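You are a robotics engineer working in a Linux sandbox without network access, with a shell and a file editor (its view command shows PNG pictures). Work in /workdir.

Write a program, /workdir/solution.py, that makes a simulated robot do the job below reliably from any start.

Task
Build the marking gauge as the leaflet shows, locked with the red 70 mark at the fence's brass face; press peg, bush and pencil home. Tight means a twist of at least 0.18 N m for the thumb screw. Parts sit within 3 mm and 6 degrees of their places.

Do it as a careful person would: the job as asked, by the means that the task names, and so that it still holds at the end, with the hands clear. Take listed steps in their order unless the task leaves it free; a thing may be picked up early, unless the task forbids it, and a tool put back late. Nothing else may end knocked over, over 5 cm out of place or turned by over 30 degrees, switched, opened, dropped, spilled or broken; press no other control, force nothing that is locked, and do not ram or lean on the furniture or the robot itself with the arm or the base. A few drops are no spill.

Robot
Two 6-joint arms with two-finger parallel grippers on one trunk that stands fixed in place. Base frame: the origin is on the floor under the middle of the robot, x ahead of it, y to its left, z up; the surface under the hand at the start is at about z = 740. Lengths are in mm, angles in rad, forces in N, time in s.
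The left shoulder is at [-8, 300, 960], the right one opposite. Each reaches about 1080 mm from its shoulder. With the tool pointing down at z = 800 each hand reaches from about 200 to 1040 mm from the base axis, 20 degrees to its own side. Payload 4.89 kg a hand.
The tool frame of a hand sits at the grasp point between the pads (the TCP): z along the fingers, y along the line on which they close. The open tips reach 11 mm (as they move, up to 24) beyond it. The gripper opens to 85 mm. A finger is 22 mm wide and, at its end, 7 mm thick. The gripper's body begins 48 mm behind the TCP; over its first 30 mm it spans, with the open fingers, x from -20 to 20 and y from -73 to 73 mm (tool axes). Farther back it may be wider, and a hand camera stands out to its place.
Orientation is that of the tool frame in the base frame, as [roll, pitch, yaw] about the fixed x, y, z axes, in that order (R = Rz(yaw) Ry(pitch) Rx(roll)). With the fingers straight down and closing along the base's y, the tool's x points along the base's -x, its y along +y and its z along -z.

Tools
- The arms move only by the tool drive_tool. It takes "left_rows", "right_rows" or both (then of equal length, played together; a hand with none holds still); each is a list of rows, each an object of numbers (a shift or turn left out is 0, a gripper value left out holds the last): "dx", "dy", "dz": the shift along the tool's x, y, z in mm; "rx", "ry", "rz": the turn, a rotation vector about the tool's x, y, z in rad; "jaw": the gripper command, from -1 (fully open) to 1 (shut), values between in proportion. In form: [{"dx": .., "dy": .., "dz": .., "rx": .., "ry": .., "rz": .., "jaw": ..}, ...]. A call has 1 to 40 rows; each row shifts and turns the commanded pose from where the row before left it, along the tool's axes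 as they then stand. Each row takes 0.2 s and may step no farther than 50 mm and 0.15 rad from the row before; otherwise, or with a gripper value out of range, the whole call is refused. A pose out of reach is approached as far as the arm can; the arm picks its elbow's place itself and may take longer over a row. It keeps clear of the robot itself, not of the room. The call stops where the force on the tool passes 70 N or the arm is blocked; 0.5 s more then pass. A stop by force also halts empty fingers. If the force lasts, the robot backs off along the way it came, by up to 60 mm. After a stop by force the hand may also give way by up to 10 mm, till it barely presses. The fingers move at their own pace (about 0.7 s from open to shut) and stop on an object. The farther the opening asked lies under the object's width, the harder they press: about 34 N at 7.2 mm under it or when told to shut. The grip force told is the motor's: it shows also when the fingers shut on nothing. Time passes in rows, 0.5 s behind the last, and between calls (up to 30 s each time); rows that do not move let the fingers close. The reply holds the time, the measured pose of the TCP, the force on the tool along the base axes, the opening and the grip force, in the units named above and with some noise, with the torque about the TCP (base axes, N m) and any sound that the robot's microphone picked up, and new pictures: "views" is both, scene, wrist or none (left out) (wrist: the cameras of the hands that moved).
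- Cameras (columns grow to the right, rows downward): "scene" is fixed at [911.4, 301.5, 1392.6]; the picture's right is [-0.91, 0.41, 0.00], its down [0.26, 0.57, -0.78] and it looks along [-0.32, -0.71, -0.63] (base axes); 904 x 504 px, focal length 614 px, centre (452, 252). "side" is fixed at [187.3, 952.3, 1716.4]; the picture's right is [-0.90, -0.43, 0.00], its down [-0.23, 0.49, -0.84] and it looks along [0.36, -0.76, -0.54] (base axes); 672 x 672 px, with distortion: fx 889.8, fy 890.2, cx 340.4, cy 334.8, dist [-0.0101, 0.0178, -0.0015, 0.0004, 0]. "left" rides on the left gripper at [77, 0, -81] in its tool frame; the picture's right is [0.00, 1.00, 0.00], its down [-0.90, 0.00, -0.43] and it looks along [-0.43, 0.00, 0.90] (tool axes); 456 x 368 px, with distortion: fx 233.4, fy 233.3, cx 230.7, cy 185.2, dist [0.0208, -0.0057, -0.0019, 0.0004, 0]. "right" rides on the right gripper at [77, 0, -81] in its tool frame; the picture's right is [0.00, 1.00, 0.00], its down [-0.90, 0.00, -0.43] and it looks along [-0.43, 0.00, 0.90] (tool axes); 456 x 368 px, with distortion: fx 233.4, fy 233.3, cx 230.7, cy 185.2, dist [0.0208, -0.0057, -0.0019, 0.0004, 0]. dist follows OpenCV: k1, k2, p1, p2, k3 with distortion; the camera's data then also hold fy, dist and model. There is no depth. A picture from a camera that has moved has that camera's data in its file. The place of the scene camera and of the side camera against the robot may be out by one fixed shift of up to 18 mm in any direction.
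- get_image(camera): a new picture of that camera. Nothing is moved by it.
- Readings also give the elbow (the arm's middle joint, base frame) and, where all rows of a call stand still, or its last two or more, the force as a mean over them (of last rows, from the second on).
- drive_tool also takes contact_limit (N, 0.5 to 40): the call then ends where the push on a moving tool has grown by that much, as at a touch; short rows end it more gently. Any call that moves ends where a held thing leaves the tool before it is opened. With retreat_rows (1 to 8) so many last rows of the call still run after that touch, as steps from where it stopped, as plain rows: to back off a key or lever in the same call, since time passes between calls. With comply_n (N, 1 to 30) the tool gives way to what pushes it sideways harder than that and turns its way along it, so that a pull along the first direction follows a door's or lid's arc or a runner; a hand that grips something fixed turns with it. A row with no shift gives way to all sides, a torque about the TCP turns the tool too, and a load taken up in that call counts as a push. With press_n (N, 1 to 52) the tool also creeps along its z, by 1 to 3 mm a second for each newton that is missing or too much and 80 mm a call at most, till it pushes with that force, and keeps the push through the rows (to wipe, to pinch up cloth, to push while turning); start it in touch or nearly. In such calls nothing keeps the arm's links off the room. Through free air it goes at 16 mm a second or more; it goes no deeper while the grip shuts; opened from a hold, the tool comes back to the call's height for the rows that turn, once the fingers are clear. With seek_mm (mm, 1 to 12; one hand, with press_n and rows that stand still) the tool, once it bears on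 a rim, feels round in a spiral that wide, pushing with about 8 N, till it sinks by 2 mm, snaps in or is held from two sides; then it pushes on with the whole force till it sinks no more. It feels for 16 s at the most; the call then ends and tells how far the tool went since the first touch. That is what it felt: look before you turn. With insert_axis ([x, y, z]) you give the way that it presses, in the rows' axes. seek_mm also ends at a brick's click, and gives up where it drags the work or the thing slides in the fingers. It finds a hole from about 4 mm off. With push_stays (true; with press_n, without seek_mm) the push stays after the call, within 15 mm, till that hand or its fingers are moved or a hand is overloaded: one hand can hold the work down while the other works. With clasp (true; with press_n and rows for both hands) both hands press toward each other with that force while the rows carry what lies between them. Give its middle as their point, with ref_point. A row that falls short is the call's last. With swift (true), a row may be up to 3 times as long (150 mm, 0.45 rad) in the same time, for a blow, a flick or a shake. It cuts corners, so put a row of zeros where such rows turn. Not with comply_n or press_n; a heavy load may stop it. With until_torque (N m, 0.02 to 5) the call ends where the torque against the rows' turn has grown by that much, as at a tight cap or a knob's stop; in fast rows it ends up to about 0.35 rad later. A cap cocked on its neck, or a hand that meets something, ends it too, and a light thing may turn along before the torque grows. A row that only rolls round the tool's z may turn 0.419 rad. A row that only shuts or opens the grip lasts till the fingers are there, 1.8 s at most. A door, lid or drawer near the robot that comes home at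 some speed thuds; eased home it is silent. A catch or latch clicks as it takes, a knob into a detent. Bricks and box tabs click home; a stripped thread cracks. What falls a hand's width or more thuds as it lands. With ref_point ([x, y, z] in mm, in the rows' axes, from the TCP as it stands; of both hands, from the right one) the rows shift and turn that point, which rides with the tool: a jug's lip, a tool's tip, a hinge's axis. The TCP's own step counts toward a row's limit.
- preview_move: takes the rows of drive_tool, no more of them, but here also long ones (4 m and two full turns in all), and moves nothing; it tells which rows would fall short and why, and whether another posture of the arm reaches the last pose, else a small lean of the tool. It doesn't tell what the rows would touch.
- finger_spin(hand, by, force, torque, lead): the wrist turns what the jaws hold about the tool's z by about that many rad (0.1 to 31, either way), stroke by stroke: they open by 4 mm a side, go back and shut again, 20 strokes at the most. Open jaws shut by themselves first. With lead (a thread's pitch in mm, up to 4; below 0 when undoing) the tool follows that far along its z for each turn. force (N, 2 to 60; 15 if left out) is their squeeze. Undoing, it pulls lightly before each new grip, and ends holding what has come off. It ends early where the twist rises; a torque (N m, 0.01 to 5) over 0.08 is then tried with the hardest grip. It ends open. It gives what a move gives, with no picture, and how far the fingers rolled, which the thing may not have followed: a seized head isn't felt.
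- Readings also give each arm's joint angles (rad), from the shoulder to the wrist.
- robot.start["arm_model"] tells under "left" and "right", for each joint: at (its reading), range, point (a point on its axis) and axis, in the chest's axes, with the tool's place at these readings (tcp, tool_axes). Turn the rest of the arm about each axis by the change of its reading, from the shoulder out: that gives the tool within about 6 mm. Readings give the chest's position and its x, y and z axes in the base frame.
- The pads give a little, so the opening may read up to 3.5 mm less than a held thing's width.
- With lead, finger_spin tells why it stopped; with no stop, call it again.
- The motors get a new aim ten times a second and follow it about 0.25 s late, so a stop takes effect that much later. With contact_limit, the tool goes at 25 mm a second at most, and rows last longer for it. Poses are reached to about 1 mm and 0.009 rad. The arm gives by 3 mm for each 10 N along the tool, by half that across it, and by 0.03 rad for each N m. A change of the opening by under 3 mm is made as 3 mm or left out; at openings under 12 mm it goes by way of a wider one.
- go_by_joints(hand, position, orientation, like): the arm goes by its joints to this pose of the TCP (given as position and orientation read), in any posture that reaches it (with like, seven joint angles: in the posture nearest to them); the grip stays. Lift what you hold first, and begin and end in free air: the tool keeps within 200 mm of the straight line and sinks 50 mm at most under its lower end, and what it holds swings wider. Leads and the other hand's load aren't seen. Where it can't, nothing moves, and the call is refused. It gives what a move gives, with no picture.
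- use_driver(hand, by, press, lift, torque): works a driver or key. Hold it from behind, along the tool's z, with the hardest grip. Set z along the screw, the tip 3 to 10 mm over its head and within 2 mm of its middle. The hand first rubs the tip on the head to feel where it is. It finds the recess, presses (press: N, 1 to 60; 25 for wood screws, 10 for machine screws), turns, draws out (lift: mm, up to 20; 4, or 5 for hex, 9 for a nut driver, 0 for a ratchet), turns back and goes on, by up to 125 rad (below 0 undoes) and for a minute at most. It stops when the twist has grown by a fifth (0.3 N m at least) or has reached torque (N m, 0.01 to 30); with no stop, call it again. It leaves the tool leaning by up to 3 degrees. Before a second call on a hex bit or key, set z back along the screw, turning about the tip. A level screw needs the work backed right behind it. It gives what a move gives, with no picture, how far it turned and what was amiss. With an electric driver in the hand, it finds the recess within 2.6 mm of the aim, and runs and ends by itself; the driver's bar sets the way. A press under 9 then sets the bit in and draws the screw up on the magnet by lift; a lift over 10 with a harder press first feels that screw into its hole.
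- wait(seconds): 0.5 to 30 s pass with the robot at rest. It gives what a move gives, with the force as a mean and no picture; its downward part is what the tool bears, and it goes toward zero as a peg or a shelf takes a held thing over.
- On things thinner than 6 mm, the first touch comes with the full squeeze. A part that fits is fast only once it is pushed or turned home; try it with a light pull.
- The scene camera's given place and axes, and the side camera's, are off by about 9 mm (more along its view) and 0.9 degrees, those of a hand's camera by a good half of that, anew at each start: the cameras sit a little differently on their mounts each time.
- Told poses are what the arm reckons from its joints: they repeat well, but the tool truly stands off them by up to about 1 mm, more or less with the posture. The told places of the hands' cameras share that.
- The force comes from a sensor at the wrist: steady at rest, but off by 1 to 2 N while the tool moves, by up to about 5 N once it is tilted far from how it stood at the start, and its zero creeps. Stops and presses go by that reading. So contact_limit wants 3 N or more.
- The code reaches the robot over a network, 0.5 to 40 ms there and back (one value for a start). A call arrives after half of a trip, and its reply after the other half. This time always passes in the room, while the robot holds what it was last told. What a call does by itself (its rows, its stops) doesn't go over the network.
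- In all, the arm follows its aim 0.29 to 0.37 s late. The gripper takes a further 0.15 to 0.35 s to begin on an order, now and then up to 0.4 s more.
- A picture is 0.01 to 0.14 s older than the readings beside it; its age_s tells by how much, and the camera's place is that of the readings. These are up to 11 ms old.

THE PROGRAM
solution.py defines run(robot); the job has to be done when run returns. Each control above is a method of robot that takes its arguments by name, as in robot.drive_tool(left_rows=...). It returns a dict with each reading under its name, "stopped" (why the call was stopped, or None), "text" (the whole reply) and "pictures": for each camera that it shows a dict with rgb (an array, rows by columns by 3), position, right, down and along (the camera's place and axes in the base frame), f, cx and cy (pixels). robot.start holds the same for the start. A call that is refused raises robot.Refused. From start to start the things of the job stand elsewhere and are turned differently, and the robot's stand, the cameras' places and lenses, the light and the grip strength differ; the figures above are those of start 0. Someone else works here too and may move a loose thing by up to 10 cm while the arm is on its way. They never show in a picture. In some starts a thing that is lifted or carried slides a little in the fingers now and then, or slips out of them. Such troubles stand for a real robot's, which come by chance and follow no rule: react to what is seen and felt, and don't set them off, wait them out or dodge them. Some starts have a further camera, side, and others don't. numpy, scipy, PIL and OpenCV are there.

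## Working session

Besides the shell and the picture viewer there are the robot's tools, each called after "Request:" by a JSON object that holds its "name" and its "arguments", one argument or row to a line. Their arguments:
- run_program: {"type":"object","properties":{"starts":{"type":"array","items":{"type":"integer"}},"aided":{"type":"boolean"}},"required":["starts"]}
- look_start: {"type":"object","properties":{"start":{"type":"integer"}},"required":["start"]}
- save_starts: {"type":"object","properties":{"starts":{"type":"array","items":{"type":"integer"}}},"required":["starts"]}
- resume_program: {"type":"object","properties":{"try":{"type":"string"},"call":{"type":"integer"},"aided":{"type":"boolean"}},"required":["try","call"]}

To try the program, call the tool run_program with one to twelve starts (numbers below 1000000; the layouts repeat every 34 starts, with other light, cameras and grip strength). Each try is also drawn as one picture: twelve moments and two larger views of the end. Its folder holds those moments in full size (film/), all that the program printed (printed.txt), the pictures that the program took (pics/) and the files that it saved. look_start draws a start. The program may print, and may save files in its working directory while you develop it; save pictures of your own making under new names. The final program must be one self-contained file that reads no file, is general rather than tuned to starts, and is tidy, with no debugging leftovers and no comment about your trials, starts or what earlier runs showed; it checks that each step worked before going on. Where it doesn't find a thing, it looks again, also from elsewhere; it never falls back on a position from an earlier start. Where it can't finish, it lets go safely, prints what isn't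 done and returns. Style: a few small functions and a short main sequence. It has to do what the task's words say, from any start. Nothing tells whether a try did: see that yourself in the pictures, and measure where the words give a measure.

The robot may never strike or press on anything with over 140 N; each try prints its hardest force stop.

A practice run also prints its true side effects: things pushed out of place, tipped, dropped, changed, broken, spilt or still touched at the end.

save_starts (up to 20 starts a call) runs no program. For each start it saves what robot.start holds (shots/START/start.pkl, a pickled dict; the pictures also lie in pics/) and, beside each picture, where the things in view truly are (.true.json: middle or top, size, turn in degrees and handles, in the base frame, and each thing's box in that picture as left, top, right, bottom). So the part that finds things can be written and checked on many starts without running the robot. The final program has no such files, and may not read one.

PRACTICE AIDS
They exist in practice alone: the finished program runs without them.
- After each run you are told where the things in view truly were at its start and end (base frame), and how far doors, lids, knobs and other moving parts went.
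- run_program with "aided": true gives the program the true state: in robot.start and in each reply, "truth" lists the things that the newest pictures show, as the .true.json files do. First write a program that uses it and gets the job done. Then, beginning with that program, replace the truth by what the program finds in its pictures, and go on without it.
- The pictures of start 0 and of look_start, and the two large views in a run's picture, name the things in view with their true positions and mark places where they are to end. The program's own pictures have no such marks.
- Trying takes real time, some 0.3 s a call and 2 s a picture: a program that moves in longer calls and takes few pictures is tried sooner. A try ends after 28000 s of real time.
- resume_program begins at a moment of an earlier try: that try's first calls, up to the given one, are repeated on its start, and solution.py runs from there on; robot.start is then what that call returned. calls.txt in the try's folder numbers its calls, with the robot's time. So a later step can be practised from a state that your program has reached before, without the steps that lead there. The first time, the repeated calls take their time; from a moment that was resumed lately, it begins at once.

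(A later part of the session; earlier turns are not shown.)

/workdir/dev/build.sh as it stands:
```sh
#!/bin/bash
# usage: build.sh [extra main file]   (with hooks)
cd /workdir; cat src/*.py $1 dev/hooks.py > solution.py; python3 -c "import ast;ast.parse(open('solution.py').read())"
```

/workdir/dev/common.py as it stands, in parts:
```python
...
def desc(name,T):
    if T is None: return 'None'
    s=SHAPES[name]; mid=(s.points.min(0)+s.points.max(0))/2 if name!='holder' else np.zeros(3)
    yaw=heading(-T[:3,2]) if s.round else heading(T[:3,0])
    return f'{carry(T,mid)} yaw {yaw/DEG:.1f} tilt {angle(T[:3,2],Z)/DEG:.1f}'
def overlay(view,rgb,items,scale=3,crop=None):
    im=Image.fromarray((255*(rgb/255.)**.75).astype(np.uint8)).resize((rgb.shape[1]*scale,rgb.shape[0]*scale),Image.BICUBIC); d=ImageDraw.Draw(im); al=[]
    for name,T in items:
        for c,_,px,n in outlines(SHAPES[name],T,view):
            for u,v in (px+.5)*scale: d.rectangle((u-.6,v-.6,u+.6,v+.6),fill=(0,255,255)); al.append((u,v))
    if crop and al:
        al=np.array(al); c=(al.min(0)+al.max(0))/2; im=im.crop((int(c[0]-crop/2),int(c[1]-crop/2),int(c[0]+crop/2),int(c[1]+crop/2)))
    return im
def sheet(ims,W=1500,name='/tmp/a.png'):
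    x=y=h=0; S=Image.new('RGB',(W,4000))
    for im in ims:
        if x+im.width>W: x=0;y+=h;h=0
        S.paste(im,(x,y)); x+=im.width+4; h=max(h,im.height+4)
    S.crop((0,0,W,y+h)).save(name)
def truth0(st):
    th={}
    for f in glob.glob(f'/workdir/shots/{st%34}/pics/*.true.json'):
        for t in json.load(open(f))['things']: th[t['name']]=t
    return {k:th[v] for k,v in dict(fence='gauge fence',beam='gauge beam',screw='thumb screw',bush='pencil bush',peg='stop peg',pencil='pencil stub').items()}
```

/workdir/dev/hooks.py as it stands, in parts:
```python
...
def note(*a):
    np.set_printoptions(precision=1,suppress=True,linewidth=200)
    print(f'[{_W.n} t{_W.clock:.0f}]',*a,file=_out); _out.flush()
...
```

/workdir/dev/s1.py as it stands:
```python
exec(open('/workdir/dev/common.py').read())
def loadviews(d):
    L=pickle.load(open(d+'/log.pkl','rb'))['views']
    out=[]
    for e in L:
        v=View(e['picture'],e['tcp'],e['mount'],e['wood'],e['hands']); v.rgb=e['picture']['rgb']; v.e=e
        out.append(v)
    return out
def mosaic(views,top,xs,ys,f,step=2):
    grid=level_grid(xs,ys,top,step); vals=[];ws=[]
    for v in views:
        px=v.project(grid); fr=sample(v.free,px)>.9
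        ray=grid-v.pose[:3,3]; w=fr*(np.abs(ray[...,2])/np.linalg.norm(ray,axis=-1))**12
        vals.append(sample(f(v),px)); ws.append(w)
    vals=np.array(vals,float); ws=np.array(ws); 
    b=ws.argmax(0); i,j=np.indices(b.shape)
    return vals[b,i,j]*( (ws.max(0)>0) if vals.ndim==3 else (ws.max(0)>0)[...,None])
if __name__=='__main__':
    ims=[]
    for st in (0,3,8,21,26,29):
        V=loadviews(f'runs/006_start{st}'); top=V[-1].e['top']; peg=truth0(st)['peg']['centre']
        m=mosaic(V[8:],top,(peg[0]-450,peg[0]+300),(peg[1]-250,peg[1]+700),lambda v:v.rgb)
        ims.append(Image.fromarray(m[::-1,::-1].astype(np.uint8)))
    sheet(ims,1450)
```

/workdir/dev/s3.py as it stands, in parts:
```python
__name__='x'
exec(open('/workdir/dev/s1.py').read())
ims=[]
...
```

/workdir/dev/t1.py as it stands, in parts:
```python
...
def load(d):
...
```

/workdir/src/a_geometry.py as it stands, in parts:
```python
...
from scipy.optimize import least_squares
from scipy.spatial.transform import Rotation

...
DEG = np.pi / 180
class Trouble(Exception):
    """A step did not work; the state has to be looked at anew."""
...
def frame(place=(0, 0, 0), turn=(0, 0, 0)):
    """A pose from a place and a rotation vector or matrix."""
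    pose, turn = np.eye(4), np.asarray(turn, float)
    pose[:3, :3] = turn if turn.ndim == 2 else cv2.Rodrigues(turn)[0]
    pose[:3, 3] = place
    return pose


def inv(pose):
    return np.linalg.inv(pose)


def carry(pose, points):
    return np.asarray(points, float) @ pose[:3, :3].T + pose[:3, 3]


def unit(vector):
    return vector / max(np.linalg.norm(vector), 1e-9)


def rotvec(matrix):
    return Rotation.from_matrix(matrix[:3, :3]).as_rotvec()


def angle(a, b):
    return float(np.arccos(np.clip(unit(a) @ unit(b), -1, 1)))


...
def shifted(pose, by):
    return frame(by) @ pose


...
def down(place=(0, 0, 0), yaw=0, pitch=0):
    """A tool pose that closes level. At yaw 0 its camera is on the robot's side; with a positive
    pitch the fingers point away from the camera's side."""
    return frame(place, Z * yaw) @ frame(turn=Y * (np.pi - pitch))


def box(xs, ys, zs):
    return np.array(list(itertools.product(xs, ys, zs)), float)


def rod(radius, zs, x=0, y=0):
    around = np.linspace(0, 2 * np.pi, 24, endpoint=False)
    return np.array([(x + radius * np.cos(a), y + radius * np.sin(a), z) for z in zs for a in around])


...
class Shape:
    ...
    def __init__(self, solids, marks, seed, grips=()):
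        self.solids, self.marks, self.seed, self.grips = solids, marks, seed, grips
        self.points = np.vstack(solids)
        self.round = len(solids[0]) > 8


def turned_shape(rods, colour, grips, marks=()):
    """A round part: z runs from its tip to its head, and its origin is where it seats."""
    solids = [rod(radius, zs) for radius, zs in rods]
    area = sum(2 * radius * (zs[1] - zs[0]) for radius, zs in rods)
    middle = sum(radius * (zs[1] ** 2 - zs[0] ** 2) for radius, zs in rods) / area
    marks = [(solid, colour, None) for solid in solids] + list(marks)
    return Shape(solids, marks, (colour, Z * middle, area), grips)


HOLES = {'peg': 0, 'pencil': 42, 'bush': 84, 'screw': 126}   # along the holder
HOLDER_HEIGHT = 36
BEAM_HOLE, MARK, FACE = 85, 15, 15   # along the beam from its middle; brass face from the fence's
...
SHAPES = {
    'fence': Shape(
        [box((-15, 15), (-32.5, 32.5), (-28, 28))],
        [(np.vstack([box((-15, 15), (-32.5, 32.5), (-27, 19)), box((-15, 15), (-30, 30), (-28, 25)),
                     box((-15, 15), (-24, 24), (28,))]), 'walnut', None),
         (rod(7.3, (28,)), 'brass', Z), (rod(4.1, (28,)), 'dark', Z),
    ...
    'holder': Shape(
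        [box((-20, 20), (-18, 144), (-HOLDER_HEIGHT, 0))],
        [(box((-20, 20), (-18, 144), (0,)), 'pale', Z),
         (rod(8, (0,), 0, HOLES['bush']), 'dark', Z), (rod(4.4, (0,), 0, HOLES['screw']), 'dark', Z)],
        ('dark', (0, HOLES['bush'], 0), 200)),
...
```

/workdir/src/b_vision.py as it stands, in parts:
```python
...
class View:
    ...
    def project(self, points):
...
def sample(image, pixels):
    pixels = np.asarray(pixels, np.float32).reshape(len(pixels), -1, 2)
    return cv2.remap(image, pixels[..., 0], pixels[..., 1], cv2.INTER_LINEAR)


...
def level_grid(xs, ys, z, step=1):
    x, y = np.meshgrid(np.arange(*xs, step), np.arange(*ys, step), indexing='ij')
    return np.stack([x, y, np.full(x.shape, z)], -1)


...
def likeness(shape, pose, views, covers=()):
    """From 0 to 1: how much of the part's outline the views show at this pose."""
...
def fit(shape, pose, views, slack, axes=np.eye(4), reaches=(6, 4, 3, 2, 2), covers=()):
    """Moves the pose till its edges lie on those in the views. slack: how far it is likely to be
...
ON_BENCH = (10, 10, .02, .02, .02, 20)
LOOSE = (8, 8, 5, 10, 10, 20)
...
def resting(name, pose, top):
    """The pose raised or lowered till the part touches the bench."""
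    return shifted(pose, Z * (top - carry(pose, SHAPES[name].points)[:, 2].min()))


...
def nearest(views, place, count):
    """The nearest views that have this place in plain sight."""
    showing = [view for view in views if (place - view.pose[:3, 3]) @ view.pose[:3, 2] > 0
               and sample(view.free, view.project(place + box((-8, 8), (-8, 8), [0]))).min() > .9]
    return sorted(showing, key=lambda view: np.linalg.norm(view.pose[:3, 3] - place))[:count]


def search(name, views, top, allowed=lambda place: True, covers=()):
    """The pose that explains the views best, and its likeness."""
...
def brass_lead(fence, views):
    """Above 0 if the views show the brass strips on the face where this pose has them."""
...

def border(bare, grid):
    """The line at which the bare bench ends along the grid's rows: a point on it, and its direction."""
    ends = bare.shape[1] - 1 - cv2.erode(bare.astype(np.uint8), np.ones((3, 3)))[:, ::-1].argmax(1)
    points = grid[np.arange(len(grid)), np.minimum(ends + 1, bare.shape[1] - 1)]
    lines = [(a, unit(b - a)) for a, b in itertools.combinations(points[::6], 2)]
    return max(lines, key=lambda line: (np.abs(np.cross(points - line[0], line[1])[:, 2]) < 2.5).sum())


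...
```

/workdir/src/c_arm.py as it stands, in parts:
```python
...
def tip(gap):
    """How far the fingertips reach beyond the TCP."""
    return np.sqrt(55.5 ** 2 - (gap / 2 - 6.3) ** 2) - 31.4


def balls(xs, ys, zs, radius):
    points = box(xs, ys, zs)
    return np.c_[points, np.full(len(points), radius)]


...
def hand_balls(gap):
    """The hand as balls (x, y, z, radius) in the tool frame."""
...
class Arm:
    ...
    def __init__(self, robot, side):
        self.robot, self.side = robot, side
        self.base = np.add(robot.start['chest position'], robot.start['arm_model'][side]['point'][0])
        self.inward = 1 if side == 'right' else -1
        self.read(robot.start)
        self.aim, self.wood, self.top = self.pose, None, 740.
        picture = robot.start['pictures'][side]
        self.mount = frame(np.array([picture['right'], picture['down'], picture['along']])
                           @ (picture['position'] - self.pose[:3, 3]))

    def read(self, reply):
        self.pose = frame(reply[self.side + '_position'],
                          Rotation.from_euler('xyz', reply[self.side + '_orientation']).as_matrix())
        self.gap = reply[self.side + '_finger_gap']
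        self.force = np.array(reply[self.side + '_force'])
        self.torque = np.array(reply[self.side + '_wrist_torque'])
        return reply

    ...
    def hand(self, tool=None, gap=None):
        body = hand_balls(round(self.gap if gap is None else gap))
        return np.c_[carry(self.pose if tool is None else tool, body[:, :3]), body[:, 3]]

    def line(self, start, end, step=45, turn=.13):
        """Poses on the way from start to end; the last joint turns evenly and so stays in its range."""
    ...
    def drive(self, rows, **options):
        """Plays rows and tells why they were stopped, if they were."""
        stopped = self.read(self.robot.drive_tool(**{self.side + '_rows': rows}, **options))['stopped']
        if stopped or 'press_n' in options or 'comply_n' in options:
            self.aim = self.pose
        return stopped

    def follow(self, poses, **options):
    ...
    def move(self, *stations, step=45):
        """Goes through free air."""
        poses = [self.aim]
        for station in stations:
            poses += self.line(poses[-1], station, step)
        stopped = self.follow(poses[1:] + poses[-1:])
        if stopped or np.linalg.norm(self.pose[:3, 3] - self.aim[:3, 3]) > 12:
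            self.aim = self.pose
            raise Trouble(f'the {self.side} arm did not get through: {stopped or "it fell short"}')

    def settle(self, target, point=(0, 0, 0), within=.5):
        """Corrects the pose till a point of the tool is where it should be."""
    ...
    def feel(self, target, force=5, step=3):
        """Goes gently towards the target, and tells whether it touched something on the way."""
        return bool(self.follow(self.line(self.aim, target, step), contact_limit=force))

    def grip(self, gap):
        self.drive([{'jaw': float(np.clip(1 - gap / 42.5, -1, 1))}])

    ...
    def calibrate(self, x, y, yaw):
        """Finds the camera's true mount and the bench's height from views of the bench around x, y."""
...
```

View /tmp/a.png

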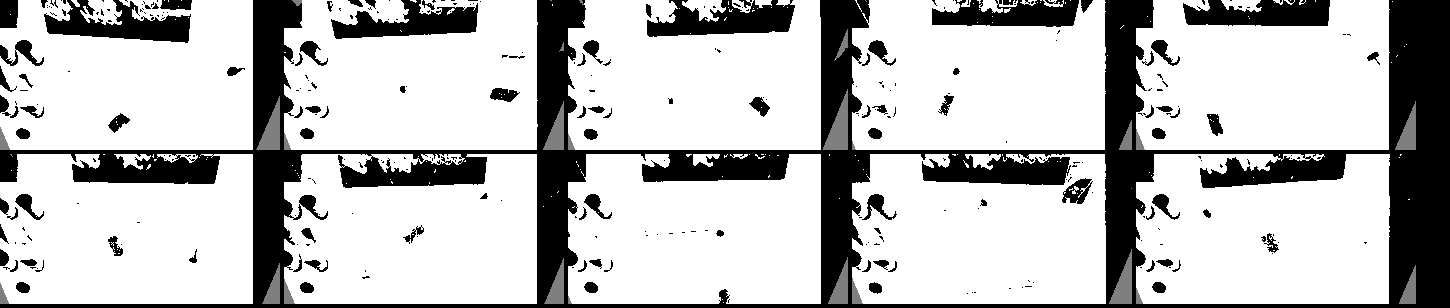

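```bash
cd /workdir && python3 - <<'EOF'
s=open('src/a_geometry.py').read()
s=s.replace("""        self.round = len(solids[0]) > 8
""","""        self.round = len(solids[0]) > 8
        self.bounds = [(solid.min(0), solid.max(0)) for solid in solids]
        steps = [[np.linspace(a, b, 2 + int((b - a) / 12)) for a, b in zip(*bound)] for bound in self.bounds]
        self.skin = np.vstack([rod(xs[-1], zs)[::3] if self.round else box(xs, ys, zs) for xs, ys, zs in steps])

    def distance(self, pose, points):
        local, found = (points - pose[:3, 3]) @ pose[:3, :3], []
        for low, high in self.bounds:
            over = np.maximum(low - local, local - high)
            if self.round:
                over[:, :2] = np.c_[np.hypot(local[:, 0], local[:, 1]) - high[0], over[:, 2] * 0 - 99]
            found.append(np.linalg.norm(np.maximum(over, 0), axis=1) + np.minimum(over.max(1), 0))
        return np.min(found, 0)
""")
s=s.replace("from scipy.spatial.transform","from scipy.spatial import cKDTree\nfrom scipy.spatial.transform")
open('src/a_geometry.py','w').write(s)
s=open('src/b_vision.py').read()
i=s.index("def border(")
s=s[:i]+'''def covered(views, grid):
    """Which points of a level grid the views show, but none as bare wood."""
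    seen = np.array([sample(view.free, view.project(grid)) > .9 for view in views])
    wood = np.array([sample(view.colours['foreign'], view.project(grid)) < 1 for view in views])
    return (seen.any(0) & ~(seen & wood).any(0)).astype(np.uint8)


def border(views, grid):
    """The line at which the bare bench ends along the grid's rows: a point on it, and its direction."""
    mask = cv2.morphologyEx(covered(views, grid), cv2.MORPH_OPEN, np.ones((3, 7)))
    points = grid[np.arange(len(grid)), mask.argmax(1)][mask.any(1)]
    lines = [(a, unit(b - a)) for a, b in itertools.combinations(points[::5], 2)]
    votes = [(np.abs(np.cross(points - point, way)[:, 2]) < 2).sum() for point, way in lines]
    if max(votes, default=0) < len(grid) / 3:
        raise Trouble('the edge of the free bench is not seen')
    return lines[np.argmax(votes)]
'''
open('src/b_vision.py','w').write(s)
s=open('src/c_arm.py').read()
s=s.replace("""        self.aim, self.wood, self.top = self.pose, None, 740.
""","""        self.aim, self.wood, self.top = self.pose, None, 740.
        self.load = {}   # the parts in the hand, with their poses in the tool frame
""")
s=s.replace("""            poses += self.line(poses[-1], station, step)
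        stopped = self.follow(poses[1:] + poses[-1:])""","""            poses += self.line(poses[-1], station, step) + [station]
        stopped = self.follow(poses[1:])""")
open('src/c_arm.py','w').write(s)
EOF
cat > src/d_bench.py <<'EOF'


# ---------------------------------------------------------------- the bench

class Bench:
    """What is where, and how the hands get about between it."""
    LEAFLET_LEAN, CLUTTER_HEIGHT = 57 * DEG, 62

    def __init__(self, robot):
        self.robot = robot
        self.left, self.right = Arm(robot, 'left'), Arm(robot, 'right')
        self.top = self.right.top
        self.parts = {}       # poses of the parts that are in no hand
        self.planes = []      # wall and leaflet, as point and normal
        self.clutter = None   # the spots where other things stand

    def other(self, arm):
        return self.left if arm is self.right else self.right

    def look(self, arm):
        return arm.look(self.other(arm))

    def covers(self, without):
        return [carry(pose, solid) for name, pose in self.parts.items()
                if name not in (without, 'holder', 'beam') for solid in SHAPES[name].solids]

    def space(self, balls, without=()):
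        """How much room these balls have to spare."""
        points, radius = balls[:, :3], balls[:, 3]
        gaps = [] if 'bench' in without else [points[:, 2] - self.top - 1.5]
        gaps += [(points - point) @ normal - 4 - radius / 5 for point, normal in self.planes]
        gaps += [SHAPES[name].distance(pose, points) - 2 for name, pose in self.parts.items() if name not in without]
        if self.clutter:
            above = np.maximum(points[:, 2] - self.top - self.CLUTTER_HEIGHT, 0)
            gaps.append(np.hypot(self.clutter.query(points[:, :2], distance_upper_bound=100)[0], above) - 6)
        return (np.min(gaps, 0) - radius).min()

    def room(self, arm, tool, gap=None, load=None, without=()):
        """How much room the arm and its load have to spare with the tool at this pose."""
        links = arm.links(tool)
        if links is None:
            return -99
        body, other = np.vstack([arm.hand(tool, gap), links]), self.other(arm)
        beside = other.hand() if other.links(other.pose) is None else np.vstack([other.hand(), other.links(other.pose)])
        rooms = [self.space(body, without),
                 (cdist(body[:, :3], beside[:, :3]) - body[:, 3:] - beside[:, 3]).min() - 8]
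        for name, pose in (arm.load if load is None else load).items():
            skin = carry(tool @ pose, SHAPES[name].skin)
            rooms.append(self.space(np.c_[skin, np.zeros(len(skin))], (name, *without)))
        return min(rooms)

    def go(self, arm, target):
        """Takes the tool to the target by the lowest free way."""
        start = arm.aim
        need = min(12, self.room(arm, start) - 1, self.room(arm, target) - 1)
        middle = down((self.parts['holder'][0, 3] - 250, -230 * arm.inward, 0), arm.inward * 30 * DEG)
        routes = [[]]
        for by_middle, rise in itertools.product((0, 1), (0, 30, 70, 120)):
            level = max(start[2, 3], target[2, 3]) + rise
            routes.append([shifted(pose, Z * (level - pose[2, 3])) for pose in (start, *[middle] * by_middle, target)])
        for route in routes:
            stations = [start, *route, target]
            if all(self.room(arm, pose) > need for a, b in zip(stations, stations[1:]) for pose in arm.line(a, b, 15)):
                return arm.move(*stations[1:], step=30 if arm.load else 45)
        raise Trouble(f'no free way for the {arm.side} arm')

    def explore(self):
        """Calibrates the cameras and finds the holder, the room's limits and all parts."""
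        left, right = self.left, self.right
        left.move(down((450, 300, 1050)))
        right.move(down((560, -300, 1010)))
        last = right.calibrate(560, -280, 0)[-1]
        self.top = left.top = right.top
        right.move(down((640, -330, 1020)))
        holder, score = search('holder', [self.look(right), last], self.top)
        if score < .5:
            raise Trouble('the holder is not found')
        self.parts['holder'] = holder
        views = self.scan()
        holder = self.parts['holder'] = fit(SHAPES['holder'], holder, nearest(views, carry(holder, Y * 84), 3), ON_BENCH)
        x, y = holder[:2, 3]
        point, way = border(views, level_grid((x - 280, x + 40), (y - 230, y - 50), self.top, 2)[:, ::-1])
        self.planes.append((point, np.cross(Z, way)))
        point, way = border(views, level_grid((x + 40, x + 200), (y + 40, y + 360), self.top, 2).swapaxes(0, 1))
        self.planes.append((point, np.cross(Z, way) * np.sin(self.LEAFLET_LEAN) + Z * np.cos(self.LEAFLET_LEAN)))
        grid = level_grid((x - 300, x + 100), (y + 475, y + 640), self.top, 3)
        self.clutter = cKDTree(grid[cv2.morphologyEx(covered(views, grid), cv2.MORPH_OPEN, np.ones((2, 2))) > 0, :2])
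        for name, height in (('peg', 0), ('pencil', 0)):
            self.parts[name] = holder @ frame((0, HOLES[name], height))
        for name in ('fence', 'beam', 'screw', 'bush'):
            self.find(name, views)

    def scan(self):
        views = []
        for dx, dy in ((-10, 80), (-10, 220), (-10, 360), (-190, 360), (-190, 220), (-190, 80)):
            x, y = self.parts['holder'][:2, 3]
            self.right.move(down((x + dx, y + dy, self.top + 190)))
            views.append(self.look(self.right))
        return views

    def open_bench(self, place):
        return all((place - point) @ normal > 0 for point, normal in self.planes)

    def find(self, name, views):
        pose, score = search(name, views, self.top, self.open_bench, self.covers(name))
        if score < .55:
            return False
        if name == 'fence' and brass_lead(pose, views) < 0:
            pose = pose @ frame(turn=Z * np.pi)
        self.parts[name] = pose
        note('found', name, desc(name, pose), score)
        return True


def grasps(name, pose, grips=None):
    """Ways to hold the part: a cost, the tool's pose and the width."""
    for rank, (point, axis, width) in enumerate(grips or SHAPES[name].grips):
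        if axis is not None:
            closings = [pose[:3, :3] @ axis * sign for sign in (1, -1)]
        elif abs(pose[2, 2]) > .9:
            closings = [unit(np.cross(pose[:3, 2], way)) for way in rod(1, [0])]
        else:
            closings = [unit(np.cross(Z, pose[:3, 2])) * sign for sign in (1, -1)]
        for closing in closings:
            if abs(closing[2]) < .4:
                along = unit(closing * closing[2] - Z)
                upright = frame(carry(pose, point), np.array([np.cross(closing, along), closing, along]).T)
                for pitch, deep in itertools.product(np.arange(-60, 61, 7.5), (13, 9, 6)):
                    aside = np.sign(pitch) * (13 - deep) * .6 * (abs(pitch) > 10)
                    tool = upright @ frame(turn=-Y * pitch * DEG) @ frame((aside, 0, deep - tip(width)))
                    yield rank * 12 + abs(pitch) / 3 + (13 - deep) * 2, tool, width
EOF
sed -i 's/^from scipy.spatial.transform/from scipy.spatial.distance import cdist\nfrom scipy.spatial.transform/' src/a_geometry.py
python3 - <<'EOF'
exec(open('/workdir/dev/common.py').read())
t=down((0,0,0),0,40*DEG); print(t[:3,:3]); 
P=resting('screw',frame(turn=Y*90*DEG),0)
for c,tool,w in grasps('screw',P):
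    if w==26 and abs(abs(angle(tool[:3,2],-Z))/DEG-45)<1:
        b=hand_balls(26); print(c,tool[:3,2],tool[:3,0],tool[:3,3],(carry(tool,b[:,:3])[:,2]-b[:,3]).min())
EOF
```

```text
[[-0.8  0.   0.6]
 [ 0.   1.   0. ]
 [-0.6  0.  -0.8]]
15.0 [-0.7  0.  -0.7] [-0.7  0.   0.7] [13.6  0.  20.6] -2.7208152801713057
23.0 [-0.7  0.  -0.7] [-0.7  0.   0.7] [18.1  0.  21.7] -1.5894444302728319
29.0 [-0.7  0.  -0.7] [-0.7  0.   0.7] [21.5  0.  22.5] -0.7409162928489765
15.0 [ 0.7  0.  -0.7] [-0.7  0.  -0.7] [-1.6  0.  20.6] -2.7208152801713057
23.0 [ 0.7  0.  -0.7] [-0.7  0.  -0.7] [-6.1  0.  21.7] -1.5894444302728319
29.0 [ 0.7  0.  -0.7] [-0.7  0.  -0.7] [-9.5  0.  22.5] -0.7409162928489765
15.0 [ 0.7  0.  -0.7] [0.7 0.  0.7] [-1.6  0.  20.6] -2.7208152801713057
23.0 [ 0.7  0.  -0.7] [0.7 0.  0.7] [-6.1  0.  21.7] -1.5894444302728319
29.0 [ 0.7  0.  -0.7] [0.7 0.  0.7] [-9.5  0.  22.5] -0.7409162928489765
15.0 [-0.7  0.  -0.7] [ 0.7  0.  -0.7] [13.6  0.  20.6] -2.7208152801713057
23.0 [-0.7  0.  -0.7] [ 0.7  0.  -0.7] [18.1  0.  21.7] -1.5894444302728319
29.0 [-0.7  0.  -0.7] [ 0.7  0.  -0.7] [21.5  0.  22.5] -0.7409162928489765
```

```bash
cd /workdir && python3 - <<'EOF'
s=open('src/d_bench.py').read()
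i=s.index("                for pitch, deep in itertools")
s=s[:i]+'''                for pitch, lift in itertools.product(np.arange(-60, 61, 7.5), (0, 3, 6, 8, 10)):
                    tool = shifted(upright @ frame(turn=Y * pitch * DEG) @ frame(Z * (13 - tip(width))), Z * lift)
                    yield rank * 12 + abs(pitch) / 3 + lift, tool, width
'''
s=s.replace("SHAPES[name].distance(pose, points) - 2 for","SHAPES[name].distance(pose, points) - 1.5 for")
open('src/d_bench.py','w').write(s)
EOF
cat > src/e_handling.py <<'EOF'


# ---------------------------------------------------------------- taking and putting

OPEN = 14    # how much wider than a part the fingers open
HOVER = 60   # how far a hand stays back to look


def back(tool, by=HOVER):
    return tool @ frame(-Z * by)


def graspable(bench, arm, name, tool, width):
    """Whether the hand can come in to this pose, close on the part and lift it."""
    wide = min(width + OPEN, 85)
    return (bench.room(arm, tool, width, {}, (name,)) > 0
            and all(bench.room(arm, back(tool, by), wide, {}) > spare for by, spare in ((0, 0), (15, 0), (35, 0), (HOVER, 4)))
            and all(bench.room(arm, shifted(tool, Z * up), width, {}, (name,)) > 0 for up in (25, 50)))


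def puttable(bench, arm, name, goal, tool, width, into=()):
    """Whether the hand can bring the part down to the goal, let go of it and leave."""
    wide = min(width + OPEN, 85)
    return (all(bench.room(arm, pose, gap, {}, (name,)) > spare for pose, gap, spare in (
        (tool, width, 0), (tool, wide, 0), (shifted(tool, Z * 45), width, 6), (back(tool, 25), wide, 0), (back(tool), wide, 4)))
            and bench.space(np.c_[carry(goal, SHAPES[name].skin), [6] * len(SHAPES[name].skin)], (name, 'bench', *into)) > 0)


def choose(bench, arm, name, goals, into=(), grips=None, wish=lambda tool: 0):
    """The best grip, as the tool's pose in the part's frame and its width, with which the part gets to a goal."""
    pose = bench.parts[name]
    options = [(cost + wish(tool), tool, width) for cost, tool, width in grasps(name, pose, grips)]
    for cost, tool, width in sorted(options, key=lambda option: option[0]):
        hold = inv(pose) @ tool
        if cost < np.inf and any((goal @ hold)[2, 2] < -.45 for goal in goals) and graspable(bench, arm, name, tool, width):
            for goal in goals:
                if (goal @ hold)[2, 2] < -.45 and puttable(bench, arm, name, goal, goal @ hold, width, into):
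                    return hold, width, goal


def slack_of(name):
    return LOOSE if SHAPES[name].round else ON_BENCH


def spot(bench, arm, name, views=()):
    """Looks at a part from where the hand is; tells whether it is about where it was thought to be."""
    shape, covers, old = SHAPES[name], bench.covers(name), bench.parts[name]
    views = [*views, bench.look(arm)]
    pose = fit(shape, old, views, (3, 3, 1, 4, 4, 5) if shape.round else (4, 4, .02, .02, .02, 4), reaches=(8, 6, 4, 3, 2, 2), covers=covers)
    score = likeness(shape, pose, views[-1:], covers)
    note('spot', name, desc(name, pose), score, 'moved', (pose - old)[:3, 3])
    if score > .5 and np.linalg.norm((pose - old)[:3, 3]) < 6:
        bench.parts[name] = pose
        return True
    if not bench.find(name, views[-1:]):
        raise Trouble(f'the {name} is not where it was')


def take(bench, arm, name, plan, lift=50):
    """Picks a part up. plan() gives the grip and a goal, which is handed back."""
    for _ in range(4):
        if not (chosen := plan()):
            raise Trouble(f'no grip on the {name} is free')
        hold, width, goal = chosen
        note('take', name, 'hold', hold[:3, 3], 'width', width, 'along', (bench.parts[name] @ hold)[:3, 2] * 10)
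        arm.grip(width + OPEN)
        bench.go(arm, back(bench.parts[name] @ hold))
        if spot(bench, arm, name):
            break
    else:
        raise Trouble(f'the {name} does not stay in its place')
    tool = bench.parts[name] @ hold
    arm.move(back(tool, 25))
    arm.settle(back(tool, 25))
    if arm.feel(tool, 8, 5):
        arm.move(back(arm.pose))
        raise Trouble(f'the hand met something on its way to the {name}')
    arm.settle(tool)
    arm.grip(0)
    note('gripped', name, arm.gap, arm.force)
    if abs(arm.gap + 1 - width) > 4:
        arm.grip(width + OPEN)
        arm.move(back(arm.pose))
        raise Trouble(f'the {name} is not in the fingers')
    arm.load = {name: inv(arm.pose) @ bench.parts.pop(name)}
    arm.move(shifted(arm.aim, Z * lift), step=15)
    return goal


def in_hand(bench, arm, name):
    """Measures how the part sits in the fingers."""
    view, shape = bench.look(arm), SHAPES[name]
    pose = fit(shape, arm.pose @ arm.load[name], [view], (1.5, 1, 1.5, .5, 3, .5), arm.pose, reaches=(8, 6, 4, 3, 2, 2))
    change = inv(arm.pose) @ pose @ inv(arm.load[name])
    note('in hand', name, 'shift', (inv(arm.pose) @ pose - arm.load[name])[:3, 3], 'turn', rotvec(change) / DEG, likeness(shape, pose, [view]), 'gap', arm.gap)
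    arm.load[name] = inv(arm.pose) @ pose


def let_go(bench, arm):
    bench.parts.update({name: arm.pose @ pose for name, pose in arm.load.items()})
    arm.load = {}
    arm.grip(arm.gap + OPEN)
    arm.move(back(arm.aim), step=20)


def put(bench, arm, name, goal):
    """Sets the held part down on the bench."""
    bench.go(arm, shifted(goal, Z * 30) @ inv(arm.load[name]))
    in_hand(bench, arm, name)
    tool = goal @ inv(arm.load[name])
    arm.move(shifted(tool, Z * 6), step=15)
    arm.settle(shifted(tool, Z * 6))
    arm.feel(shifted(tool, Z * -4), 4, 2)
    let_go(bench, arm)


def stow(bench, name):
    """Stands a lying part in its hole in the holder."""
    arm = bench.right
    seat = bench.parts['holder'] @ frame(Y * HOLES[name])
    goals = [seat @ frame(turn=Z * turn * 15 * DEG) for turn in range(24)]
    goal = take(bench, arm, name, lambda: choose(bench, arm, name, goals, ('holder',), wish=lambda tool: 30 * (tool[2, 0] < 0)))
    length = -SHAPES[name].points[:, 2].min()
    bench.go(arm, shifted(goal, Z * (length + 15)) @ inv(arm.load[name]))
    in_hand(bench, arm, name)
    tool = goal @ inv(arm.load[name])
    arm.move(shifted(tool, Z * (length + 4)))
    arm.settle(shifted(tool, Z * (length + 4)), carry(arm.load[name], -Z * length), .3)
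    bench.look(arm)
    arm.feel(shifted(tool, Z * -2), 4, 2)
    note('stow', (arm.pose - tool)[:3, 3])
    bench.look(arm)
    if (arm.pose - tool)[2, 3] > 4:
        arm.drive([{}] * 3, press_n=8, seek_mm=3, insert_axis=(-arm.pose[2, :3]).tolist())
        note('seek', (arm.pose - tool)[:3, 3])
    let_go(bench, arm)
    bench.parts[name] = seat
    bench.look(arm)
EOF
cat > dev/x1.py <<'EOF'


def run(robot):
    bench = Bench(robot)
    bench.explore()
    note(bench.planes)
    for name in ('screw','bush'):
        try:
            stow(bench, name)
        except Trouble as e:
            note('TROUBLE',e)
EOF
dev/build.sh dev/x1.py
```

```text
(no output)
```

Request:
{"name": "run_program", "arguments": {
  "starts": [31,11],
  "aided": true
}}

```text
start 31: the program ran to its end; ended at 41 s after 32 calls; force stops 0; side effects: none; picture: runs/007_start31/film.png
truly, at the start (base frame, mm): gauge fence middle [539.0, -399.0, 768.0], turned 81.0 degrees; gauge beam middle [755.0, -257.0, 749.0], turned 95.0 degrees; thumb screw middle [756.0, -392.0, 753.0], turned -15.0 degrees; stop peg middle [785.0, -553.0, 775.0], turned -90.0 degrees; pencil bush middle [581.0, -332.0, 750.0], turned -160.0 degrees; pencil stub middle [784.0, -510.0, 786.0], turned -90.0 degrees; handle knob middle [580.0, -10.0, 751.0], turned -90.0 degrees; orange nail tin middle [650.0, -48.0, 769.0], turned -113.0 degrees; yellow nail tin middle [650.0, 30.0, 769.0], turned -130.0 degrees; black nail tin middle [728.0, -48.0, 769.0], turned -79.0 degrees; white nail tin middle [728.0, 30.0, 769.0], turned -96.0 degrees
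truly, at the end (base frame, mm): gauge fence middle [539.0, -399.0, 768.0], turned 81.0 degrees; gauge beam middle [755.0, -257.0, 749.0], turned 95.0 degrees; thumb screw middle [756.0, -392.0, 753.0], turned -15.0 degrees; stop peg middle [785.0, -553.0, 775.0], turned -90.0 degrees; pencil bush middle [581.0, -332.0, 750.0], turned -160.0 degrees; pencil stub middle [784.0, -510.0, 786.0], turned -90.0 degrees; orange nail tin middle [650.0, -48.0, 769.0], turned -113.0 degrees; black nail tin middle [728.0, -48.0, 769.0], turned -79.0 degrees; tote floor middle [660.0, 220.0, 747.0], turned -90.0 degrees; handle knob middle [580.0, -10.0, 751.0], turned -90.0 degrees; blue nail tin middle [806.0, -48.0, 769.0], turned -45.0 degrees; marking gauge leaflet middle [997.0, -368.0, 873.0], turned -89.0 degrees; yellow nail tin middle [650.0, 30.0, 769.0], turned -130.0 degrees; white nail tin middle [728.0, 30.0, 769.0], turned -96.0 degrees
CRASH 30, y - 50), self.top, 2)[:, ::-1])
                 ~~~~~~^^^^^^^^^^^^^^^^^^^^^^^^^^^^^^^^^^^^^^^^^^^^^^^^^^^^^^^^^^^^^^^^^^^^^^^^^^^^^^^
  File "solution.py", line 440, in border
    raise Trouble('the edge of the free bench is not seen')
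<run_path>.Trouble: the edge of the free bench is not seen

start 11: the program ran to its end; ended at 43 s after 32 calls; force stops 0; side effects: none; picture: runs/007_start11/film.png
truly, at the start (base frame, mm): gauge fence middle [613.0, -558.0, 768.0], turned 137.0 degrees; gauge beam middle [566.0, -407.0, 749.0], turned 140.0 degrees; thumb screw middle [635.0, -283.0, 753.0], turned 66.0 degrees; stop peg middle [735.0, -603.0, 775.0], turned -90.0 degrees; pencil bush middle [775.0, -433.0, 750.0], turned -115.0 degrees; pencil stub middle [734.0, -561.0, 786.0], turned -90.0 degrees; yellow nail tin middle [600.0, -20.0, 769.0], turned -130.0 degrees; orange nail tin middle [600.0, -98.0, 769.0], turned -113.0 degrees; handle knob middle [530.0, -60.0, 751.0], turned -90.0 degrees; white nail tin middle [678.0, -20.0, 769.0], turned -96.0 degrees; black nail tin middle [678.0, -98.0, 769.0], turned -79.0 degrees; red nail tin middle [756.0, -20.0, 769.0], turned -62.0 degrees; blue nail tin middle [756.0, -98.0, 769.0], turned -45.0 degrees; tote floor middle [610.0, 170.0, 747.0], turned -90.0 degrees; long divider middle [735.0, 140.0, 764.0], turned -90.0 degrees; tote side middle [775.0, 140.0, 764.0], turned -90.0 degrees
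truly, at the end (base frame, mm): gauge fence middle [613.0, -558.0, 768.0], turned 137.0 degrees; gauge beam middle [566.0, -407.0, 749.0], turned 140.0 degrees; thumb screw middle [635.0, -283.0, 753.0], turned 66.0 degrees; stop peg middle [735.0, -603.0, 775.0], turned -90.0 degrees; pencil bush middle [775.0, -433.0, 750.0], turned -115.0 degrees; pencil stub middle [734.0, -561.0, 786.0], turned -90.0 degrees; tote floor middle [610.0, 170.0, 747.0], turned -90.0 degrees; marking gauge leaflet middle [923.0, -432.0, 873.0], turned -88.0 degrees; long divider middle [735.0, 140.0, 764.0], turned -90.0 degrees
```

```bash
cd /workdir && cat > dev/s4.py <<'EOF'
__name__='x'
exec(open('/workdir/dev/s1.py').read())
ims=[]
for st in (3,8,11,26,29,5,23,31,0,21):
    V=loadviews(f'runs/006_start{st}'); top=V[-1].e['top']; t=truth0(st); x,y,_=t['peg']['centre']
    views=V[9:]
    g=level_grid((x - 280, x + 40), (y - 230, y - 50), top, 2)[:, ::-1]
    g2=level_grid((x + 40, x + 200), (y + 40, y + 360), top, 2).swapaxes(0, 1)
    for gg in (g,g2):
        ims.append(Image.fromarray(covered(views,gg)*200+40).convert('RGB'))
        try: p,w=border(views,gg); print(st,p-(x,y,0),w*100)
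        except Trouble as e: print(st,e)
sheet(ims,1000)
EOF
python3 dev/s4.py
```

```text
3 [-246.  -140.   739.8] [100.   -1.3   0. ]
3 [ 74.   86.  739.8] [ 6.  99.8  0. ]
8 [-258.  -142.   740.2] [100.   0.   0.]
8 [102.   50.  740.2] [-4.4 99.9  0. ]
11 [-228.  -142.   739.3] [100.   0.   0.]
11 [102.   40.  739.3] [-4.  99.9  0. ]
26 [-280.  -142.   739.9] [100.   -0.7   0. ]
26 [122.   40.  739.9] [  0.8 100.    0. ]
29 [-258.  -142.   739.6] [100.   0.   0.]
29 [122.  190.  739.6] [  1.3 100.    0. ]
5 [-270.  -140.   739.8] [100.   -1.2   0. ]
5 [110.   40.  739.8] [  1.8 100.    0. ]
23 [-270.  -142.   740.1] [100.   0.   0.]
23 [108.   70.  740.1] [ -2.5 100.    0. ]
31 [-266.  -142.   740.2] [100.   0.   0.]
31 [122.   40.  740.2] [ -1.8 100.    0. ]
0 [-240.  -144.   739.4] [100.    0.7   0. ]
0 [108.  100.  739.4] [ 3.3 99.9  0. ]
21 [-280.  -142.   740.3] [100.   -0.7   0. ]
21 [122.   40.  740.3] [-6.7 99.8  0. ]
```

View /tmp/a.png

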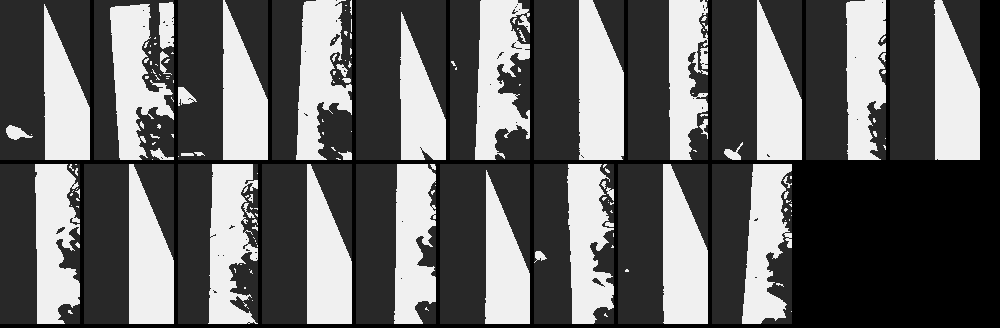

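```bash
cd /workdir && cat runs/007_start31/notes.txt | head -30; cat > dev/s5.py <<'EOF'
__name__='x'
exec(open('/workdir/dev/s1.py').read())
V=loadviews('runs/007_start31'); top=V[-1].e['top']
h,s=search('holder',[V[8],V[7]],top); print(desc('holder',h),s)
print([v.e['tcp'] for v in V[8:]])
h=fit(SHAPES['holder'], h, nearest(V[9:], carry(h, Y * 84), 3), ON_BENCH); print(desc('holder',h))
sheet([overlay(v,v.rgb,[('holder',h)],1) for v in V[7:11]],1000)
EOF
python3 dev/s5.py
```

```text
[32 t41] Traceback (most recent call last):
  File "solution.py", line 923, in run
    try: _run(_W(robot))
         ~~~~^^^^^^^^^^^
  File "solution.py", line 873, in run
    bench.explore()
    ~~~~~~~~~~~~~^^
  File "solution.py", line 682, in explore
    point, way = border(views, level_grid((x - 280, x + 40), (y - 230, y - 50), self.top, 2)[:, ::-1])
                 ~~~~~~^^^^^^^^^^^^^^^^^^^^^^^^^^^^^^^^^^^^^^^^^^^^^^^^^^^^^^^^^^^^^^^^^^^^^^^^^^^^^^^
  File "solution.py", line 440, in border
    raise Trouble('the edge of the free bench is not seen')
<run_path>.Trouble: the edge of the free bench is not seen

[32 t41] real 35.14772653579712
[ 782.6 -427.3  776.3] yaw -179.7 tilt 0.0 0.77778804
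[array([ 639.8, -330.3, 1020. ]), array([ 772.3, -347.4,  930.2]), array([ 772.3, -206.9,  930.4]), array([771.8, -66.5, 930.7]), array([591.7, -66.8, 930.8]), array([ 592.5, -207. ,  930.2]), array([ 592.6, -346.9,  930.4])]
[ 784.1 -427.1  776.3] yaw 179.9 tilt 0.0
```

View /tmp/a.png

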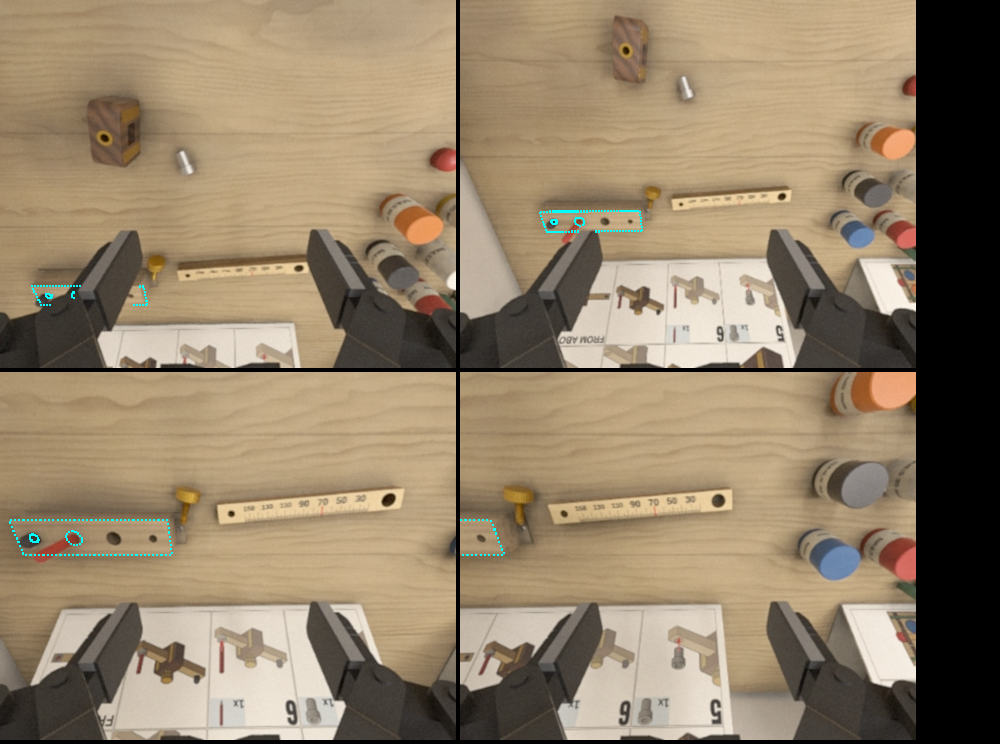

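```bash
cd /workdir && python3 - <<'EOF'
s=open('src/a_geometry.py').read()
s=s.replace("""        [box((-20, 20), (-18, 144), (-HOLDER_HEIGHT, 0))],
        [(box((-20, 20), (-18, 144), (0,)), 'pale', Z),
""","""        [box((-20, 20), (-18, 144), (-HOLDER_HEIGHT, 0)), box((-16, 16), (-35, 161), (-HOLDER_HEIGHT, -33))],
        [(box((-20, 20), (-18, 144), (0,)), 'pale', Z),
         (rod(7, (0, 14)), 'black', None), (rod(5, (0, 52), 0, HOLES['pencil']), 'red', None),
""")
open('src/a_geometry.py','w').write(s)
EOF
cat > dev/s5.py <<'EOF'
__name__='x'
exec(open('/workdir/dev/s1.py').read())
for d in glob.glob('runs/00[67]_start*'):
    V=loadviews(d); top=V[-1].e['top']
    h,s=search('holder',[V[8],V[7]],top); 
    h2=fit(SHAPES['holder'], h, nearest(V[9:], carry(h, Y * 84), 3), ON_BENCH); print(d,desc('holder',h),s,desc('holder',h2),truth0(int(d.split('start')[1]))['peg']['centre'])
EOF
python3 dev/s5.py; dev/build.sh dev/x1.py
```

```text
runs/006_start26 [ 784.7 -503.2  775.9] yaw -0.1 tilt 0.0 0.8874798 [ 784.7 -502.9  775.9] yaw -0.1 tilt 0.0 [785.0, -503.0, 775.0]
runs/006_start11 [ 734.8 -602.7  775.3] yaw 0.2 tilt 0.0 0.88989496 [ 734.8 -602.5  775.3] yaw 0.1 tilt 0.0 [735.0, -603.0, 775.0]
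runs/006_start23 [ 784.9 -452.4  776.1] yaw 0.2 tilt 0.0 0.91412187 [ 785.1 -452.6  776.1] yaw -0.0 tilt 0.0 [785.0, -453.0, 775.0]
runs/006_start29 [ 735.2 -553.8  775.6] yaw 0.2 tilt 0.0 0.69481105 [ 734.9 -553.2  775.6] yaw -0.2 tilt 0.0 [735.0, -553.0, 775.0]
runs/006_start5 [ 734.5 -453.1  775.8] yaw 0.2 tilt 0.0 0.91037875 [ 734.4 -452.8  775.8] yaw -0.1 tilt 0.0 [735.0, -453.0, 775.0]
runs/006_start0 [ 784.9 -453.7  775.4] yaw 0.6 tilt 0.0 0.915086 [ 784.8 -453.4  775.4] yaw 0.2 tilt 0.0 [785.0, -453.0, 775.0]
runs/007_start31 [ 783.9 -553.5  776.3] yaw 0.5 tilt 0.0 0.70338315 [ 783.8 -553.1  776.3] yaw -0.1 tilt 0.0 [785.0, -553.0, 775.0]
runs/006_start3 [ 734.4 -502.8  775.8] yaw -0.2 tilt 0.0 0.7270536 [ 734.2 -502.7  775.8] yaw -0.2 tilt 0.0 [735.0, -503.0, 775.0]
runs/006_start31 [ 784.  -553.5  776.2] yaw 0.4 tilt 0.0 0.7065647 [ 784.3 -553.2  776.2] yaw -0.0 tilt 0.0 [785.0, -553.0, 775.0]
runs/006_start8 [ 833.  -503.2  776.2] yaw 0.0 tilt 0.0 0.84287626 [ 834.2 -503.3  776.2] yaw -0.0 tilt 0.0 [835.0, -503.0, 775.0]
runs/007_start11 [ 734.5 -601.8  776.6] yaw 0.3 tilt 0.0 0.89167655 [ 734.  -602.1  776.6] yaw 0.1 tilt 0.0 [735.0, -603.0, 775.0]
runs/006_start21 [ 884.  -453.1  776.3] yaw 0.0 tilt 0.0 0.86805904 [ 884.5 -452.9  776.3] yaw -0.1 tilt 0.0 [885.0, -453.0, 775.0]
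```

Request:
{"name": "run_program", "arguments": {
  "starts": [31,11],
  "aided": true
}}

```text
start 31: the program ran to its end; ended at 42 s after 32 calls; force stops 0; side effects: none; picture: runs/008_start31/film.png
truly, at the start (base frame, mm): gauge fence middle [539.0, -399.0, 768.0], turned 81.0 degrees; gauge beam middle [755.0, -257.0, 749.0], turned 95.0 degrees; thumb screw middle [756.0, -392.0, 753.0], turned -15.0 degrees; stop peg middle [785.0, -553.0, 775.0], turned -90.0 degrees; pencil bush middle [581.0, -332.0, 750.0], turned -160.0 degrees; pencil stub middle [784.0, -510.0, 786.0], turned -90.0 degrees; handle knob middle [580.0, -10.0, 751.0], turned -90.0 degrees; orange nail tin middle [650.0, -48.0, 769.0], turned -113.0 degrees; yellow nail tin middle [650.0, 30.0, 769.0], turned -130.0 degrees; black nail tin middle [728.0, -48.0, 769.0], turned -79.0 degrees; white nail tin middle [728.0, 30.0, 769.0], turned -96.0 degrees
truly, at the end (base frame, mm): gauge fence middle [539.0, -399.0, 768.0], turned 81.0 degrees; gauge beam middle [755.0, -257.0, 749.0], turned 95.0 degrees; thumb screw middle [756.0, -392.0, 753.0], turned -15.0 degrees; stop peg middle [785.0, -553.0, 775.0], turned -90.0 degrees; pencil bush middle [581.0, -332.0, 750.0], turned -160.0 degrees; pencil stub middle [784.0, -510.0, 786.0], turned -90.0 degrees; tote floor middle [660.0, 220.0, 747.0], turned -90.0 degrees; marking gauge leaflet middle [997.0, -368.0, 873.0], turned -89.0 degrees; yellow nail tin middle [650.0, 30.0, 769.0], turned -130.0 degrees

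start 11: the program ran to its end; ended at 43 s after 32 calls; force stops 0; side effects: none; picture: runs/008_start11/film.png
truly, at the start (base frame, mm): gauge fence middle [613.0, -558.0, 768.0], turned 137.0 degrees; gauge beam middle [566.0, -407.0, 749.0], turned 140.0 degrees; thumb screw middle [635.0, -283.0, 753.0], turned 66.0 degrees; stop peg middle [735.0, -603.0, 775.0], turned -90.0 degrees; pencil bush middle [775.0, -433.0, 750.0], turned -115.0 degrees; pencil stub middle [734.0, -561.0, 786.0], turned -90.0 degrees; yellow nail tin middle [600.0, -20.0, 769.0], turned -130.0 degrees; orange nail tin middle [600.0, -98.0, 769.0], turned -113.0 degrees; handle knob middle [530.0, -60.0, 751.0], turned -90.0 degrees; white nail tin middle [678.0, -20.0, 769.0], turned -96.0 degrees; black nail tin middle [678.0, -98.0, 769.0], turned -79.0 degrees; red nail tin middle [756.0, -20.0, 769.0], turned -62.0 degrees; blue nail tin middle [756.0, -98.0, 769.0], turned -45.0 degrees; tote floor middle [610.0, 170.0, 747.0], turned -90.0 degrees; long divider middle [735.0, 140.0, 764.0], turned -90.0 degrees; tote side middle [775.0, 140.0, 764.0], turned -90.0 degrees
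truly, at the end (base frame, mm): gauge fence middle [613.0, -558.0, 768.0], turned 137.0 degrees; gauge beam middle [566.0, -407.0, 749.0], turned 140.0 degrees; thumb screw middle [635.0, -283.0, 753.0], turned 66.0 degrees; stop peg middle [735.0, -603.0, 775.0], turned -90.0 degrees; pencil bush middle [775.0, -433.0, 750.0], turned -115.0 degrees; pencil stub middle [734.0, -561.0, 786.0], turned -90.0 degrees; tote floor middle [610.0, 170.0, 747.0], turned -90.0 degrees; marking gauge leaflet middle [923.0, -432.0, 873.0], turned -88.0 degrees; long divider middle [735.0, 140.0, 764.0], turned -90.0 degrees
```

```bash
cd /workdir && cat runs/008_start31/notes.txt
```

```text
[32 t42] found fence [ 539.1 -399.   768.2] yaw 80.2 tilt 0.0 0.89817715
[32 t42] found beam [ 755.1 -257.9  749.7] yaw 94.7 tilt 0.0 0.97350204
[32 t42] found screw [ 756.9 -393.2  752.8] yaw -14.7 tilt 92.3 0.9586521
[32 t42] found bush [ 581.1 -332.8  750.5] yaw -162.5 tilt 82.4 0.8130028
[32 t42] [(array([ 522.4, -695. ,  740.2]), array([0., 1., 0.])), (array([ 906.4, -513. ,  740.2]), array([-0.8, -0. ,  0.5]))]
[32 t42] TROUBLE no grip on the screw is free
[32 t42] TROUBLE no grip on the bush is free
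[32 t42] real 47.58168959617615
```

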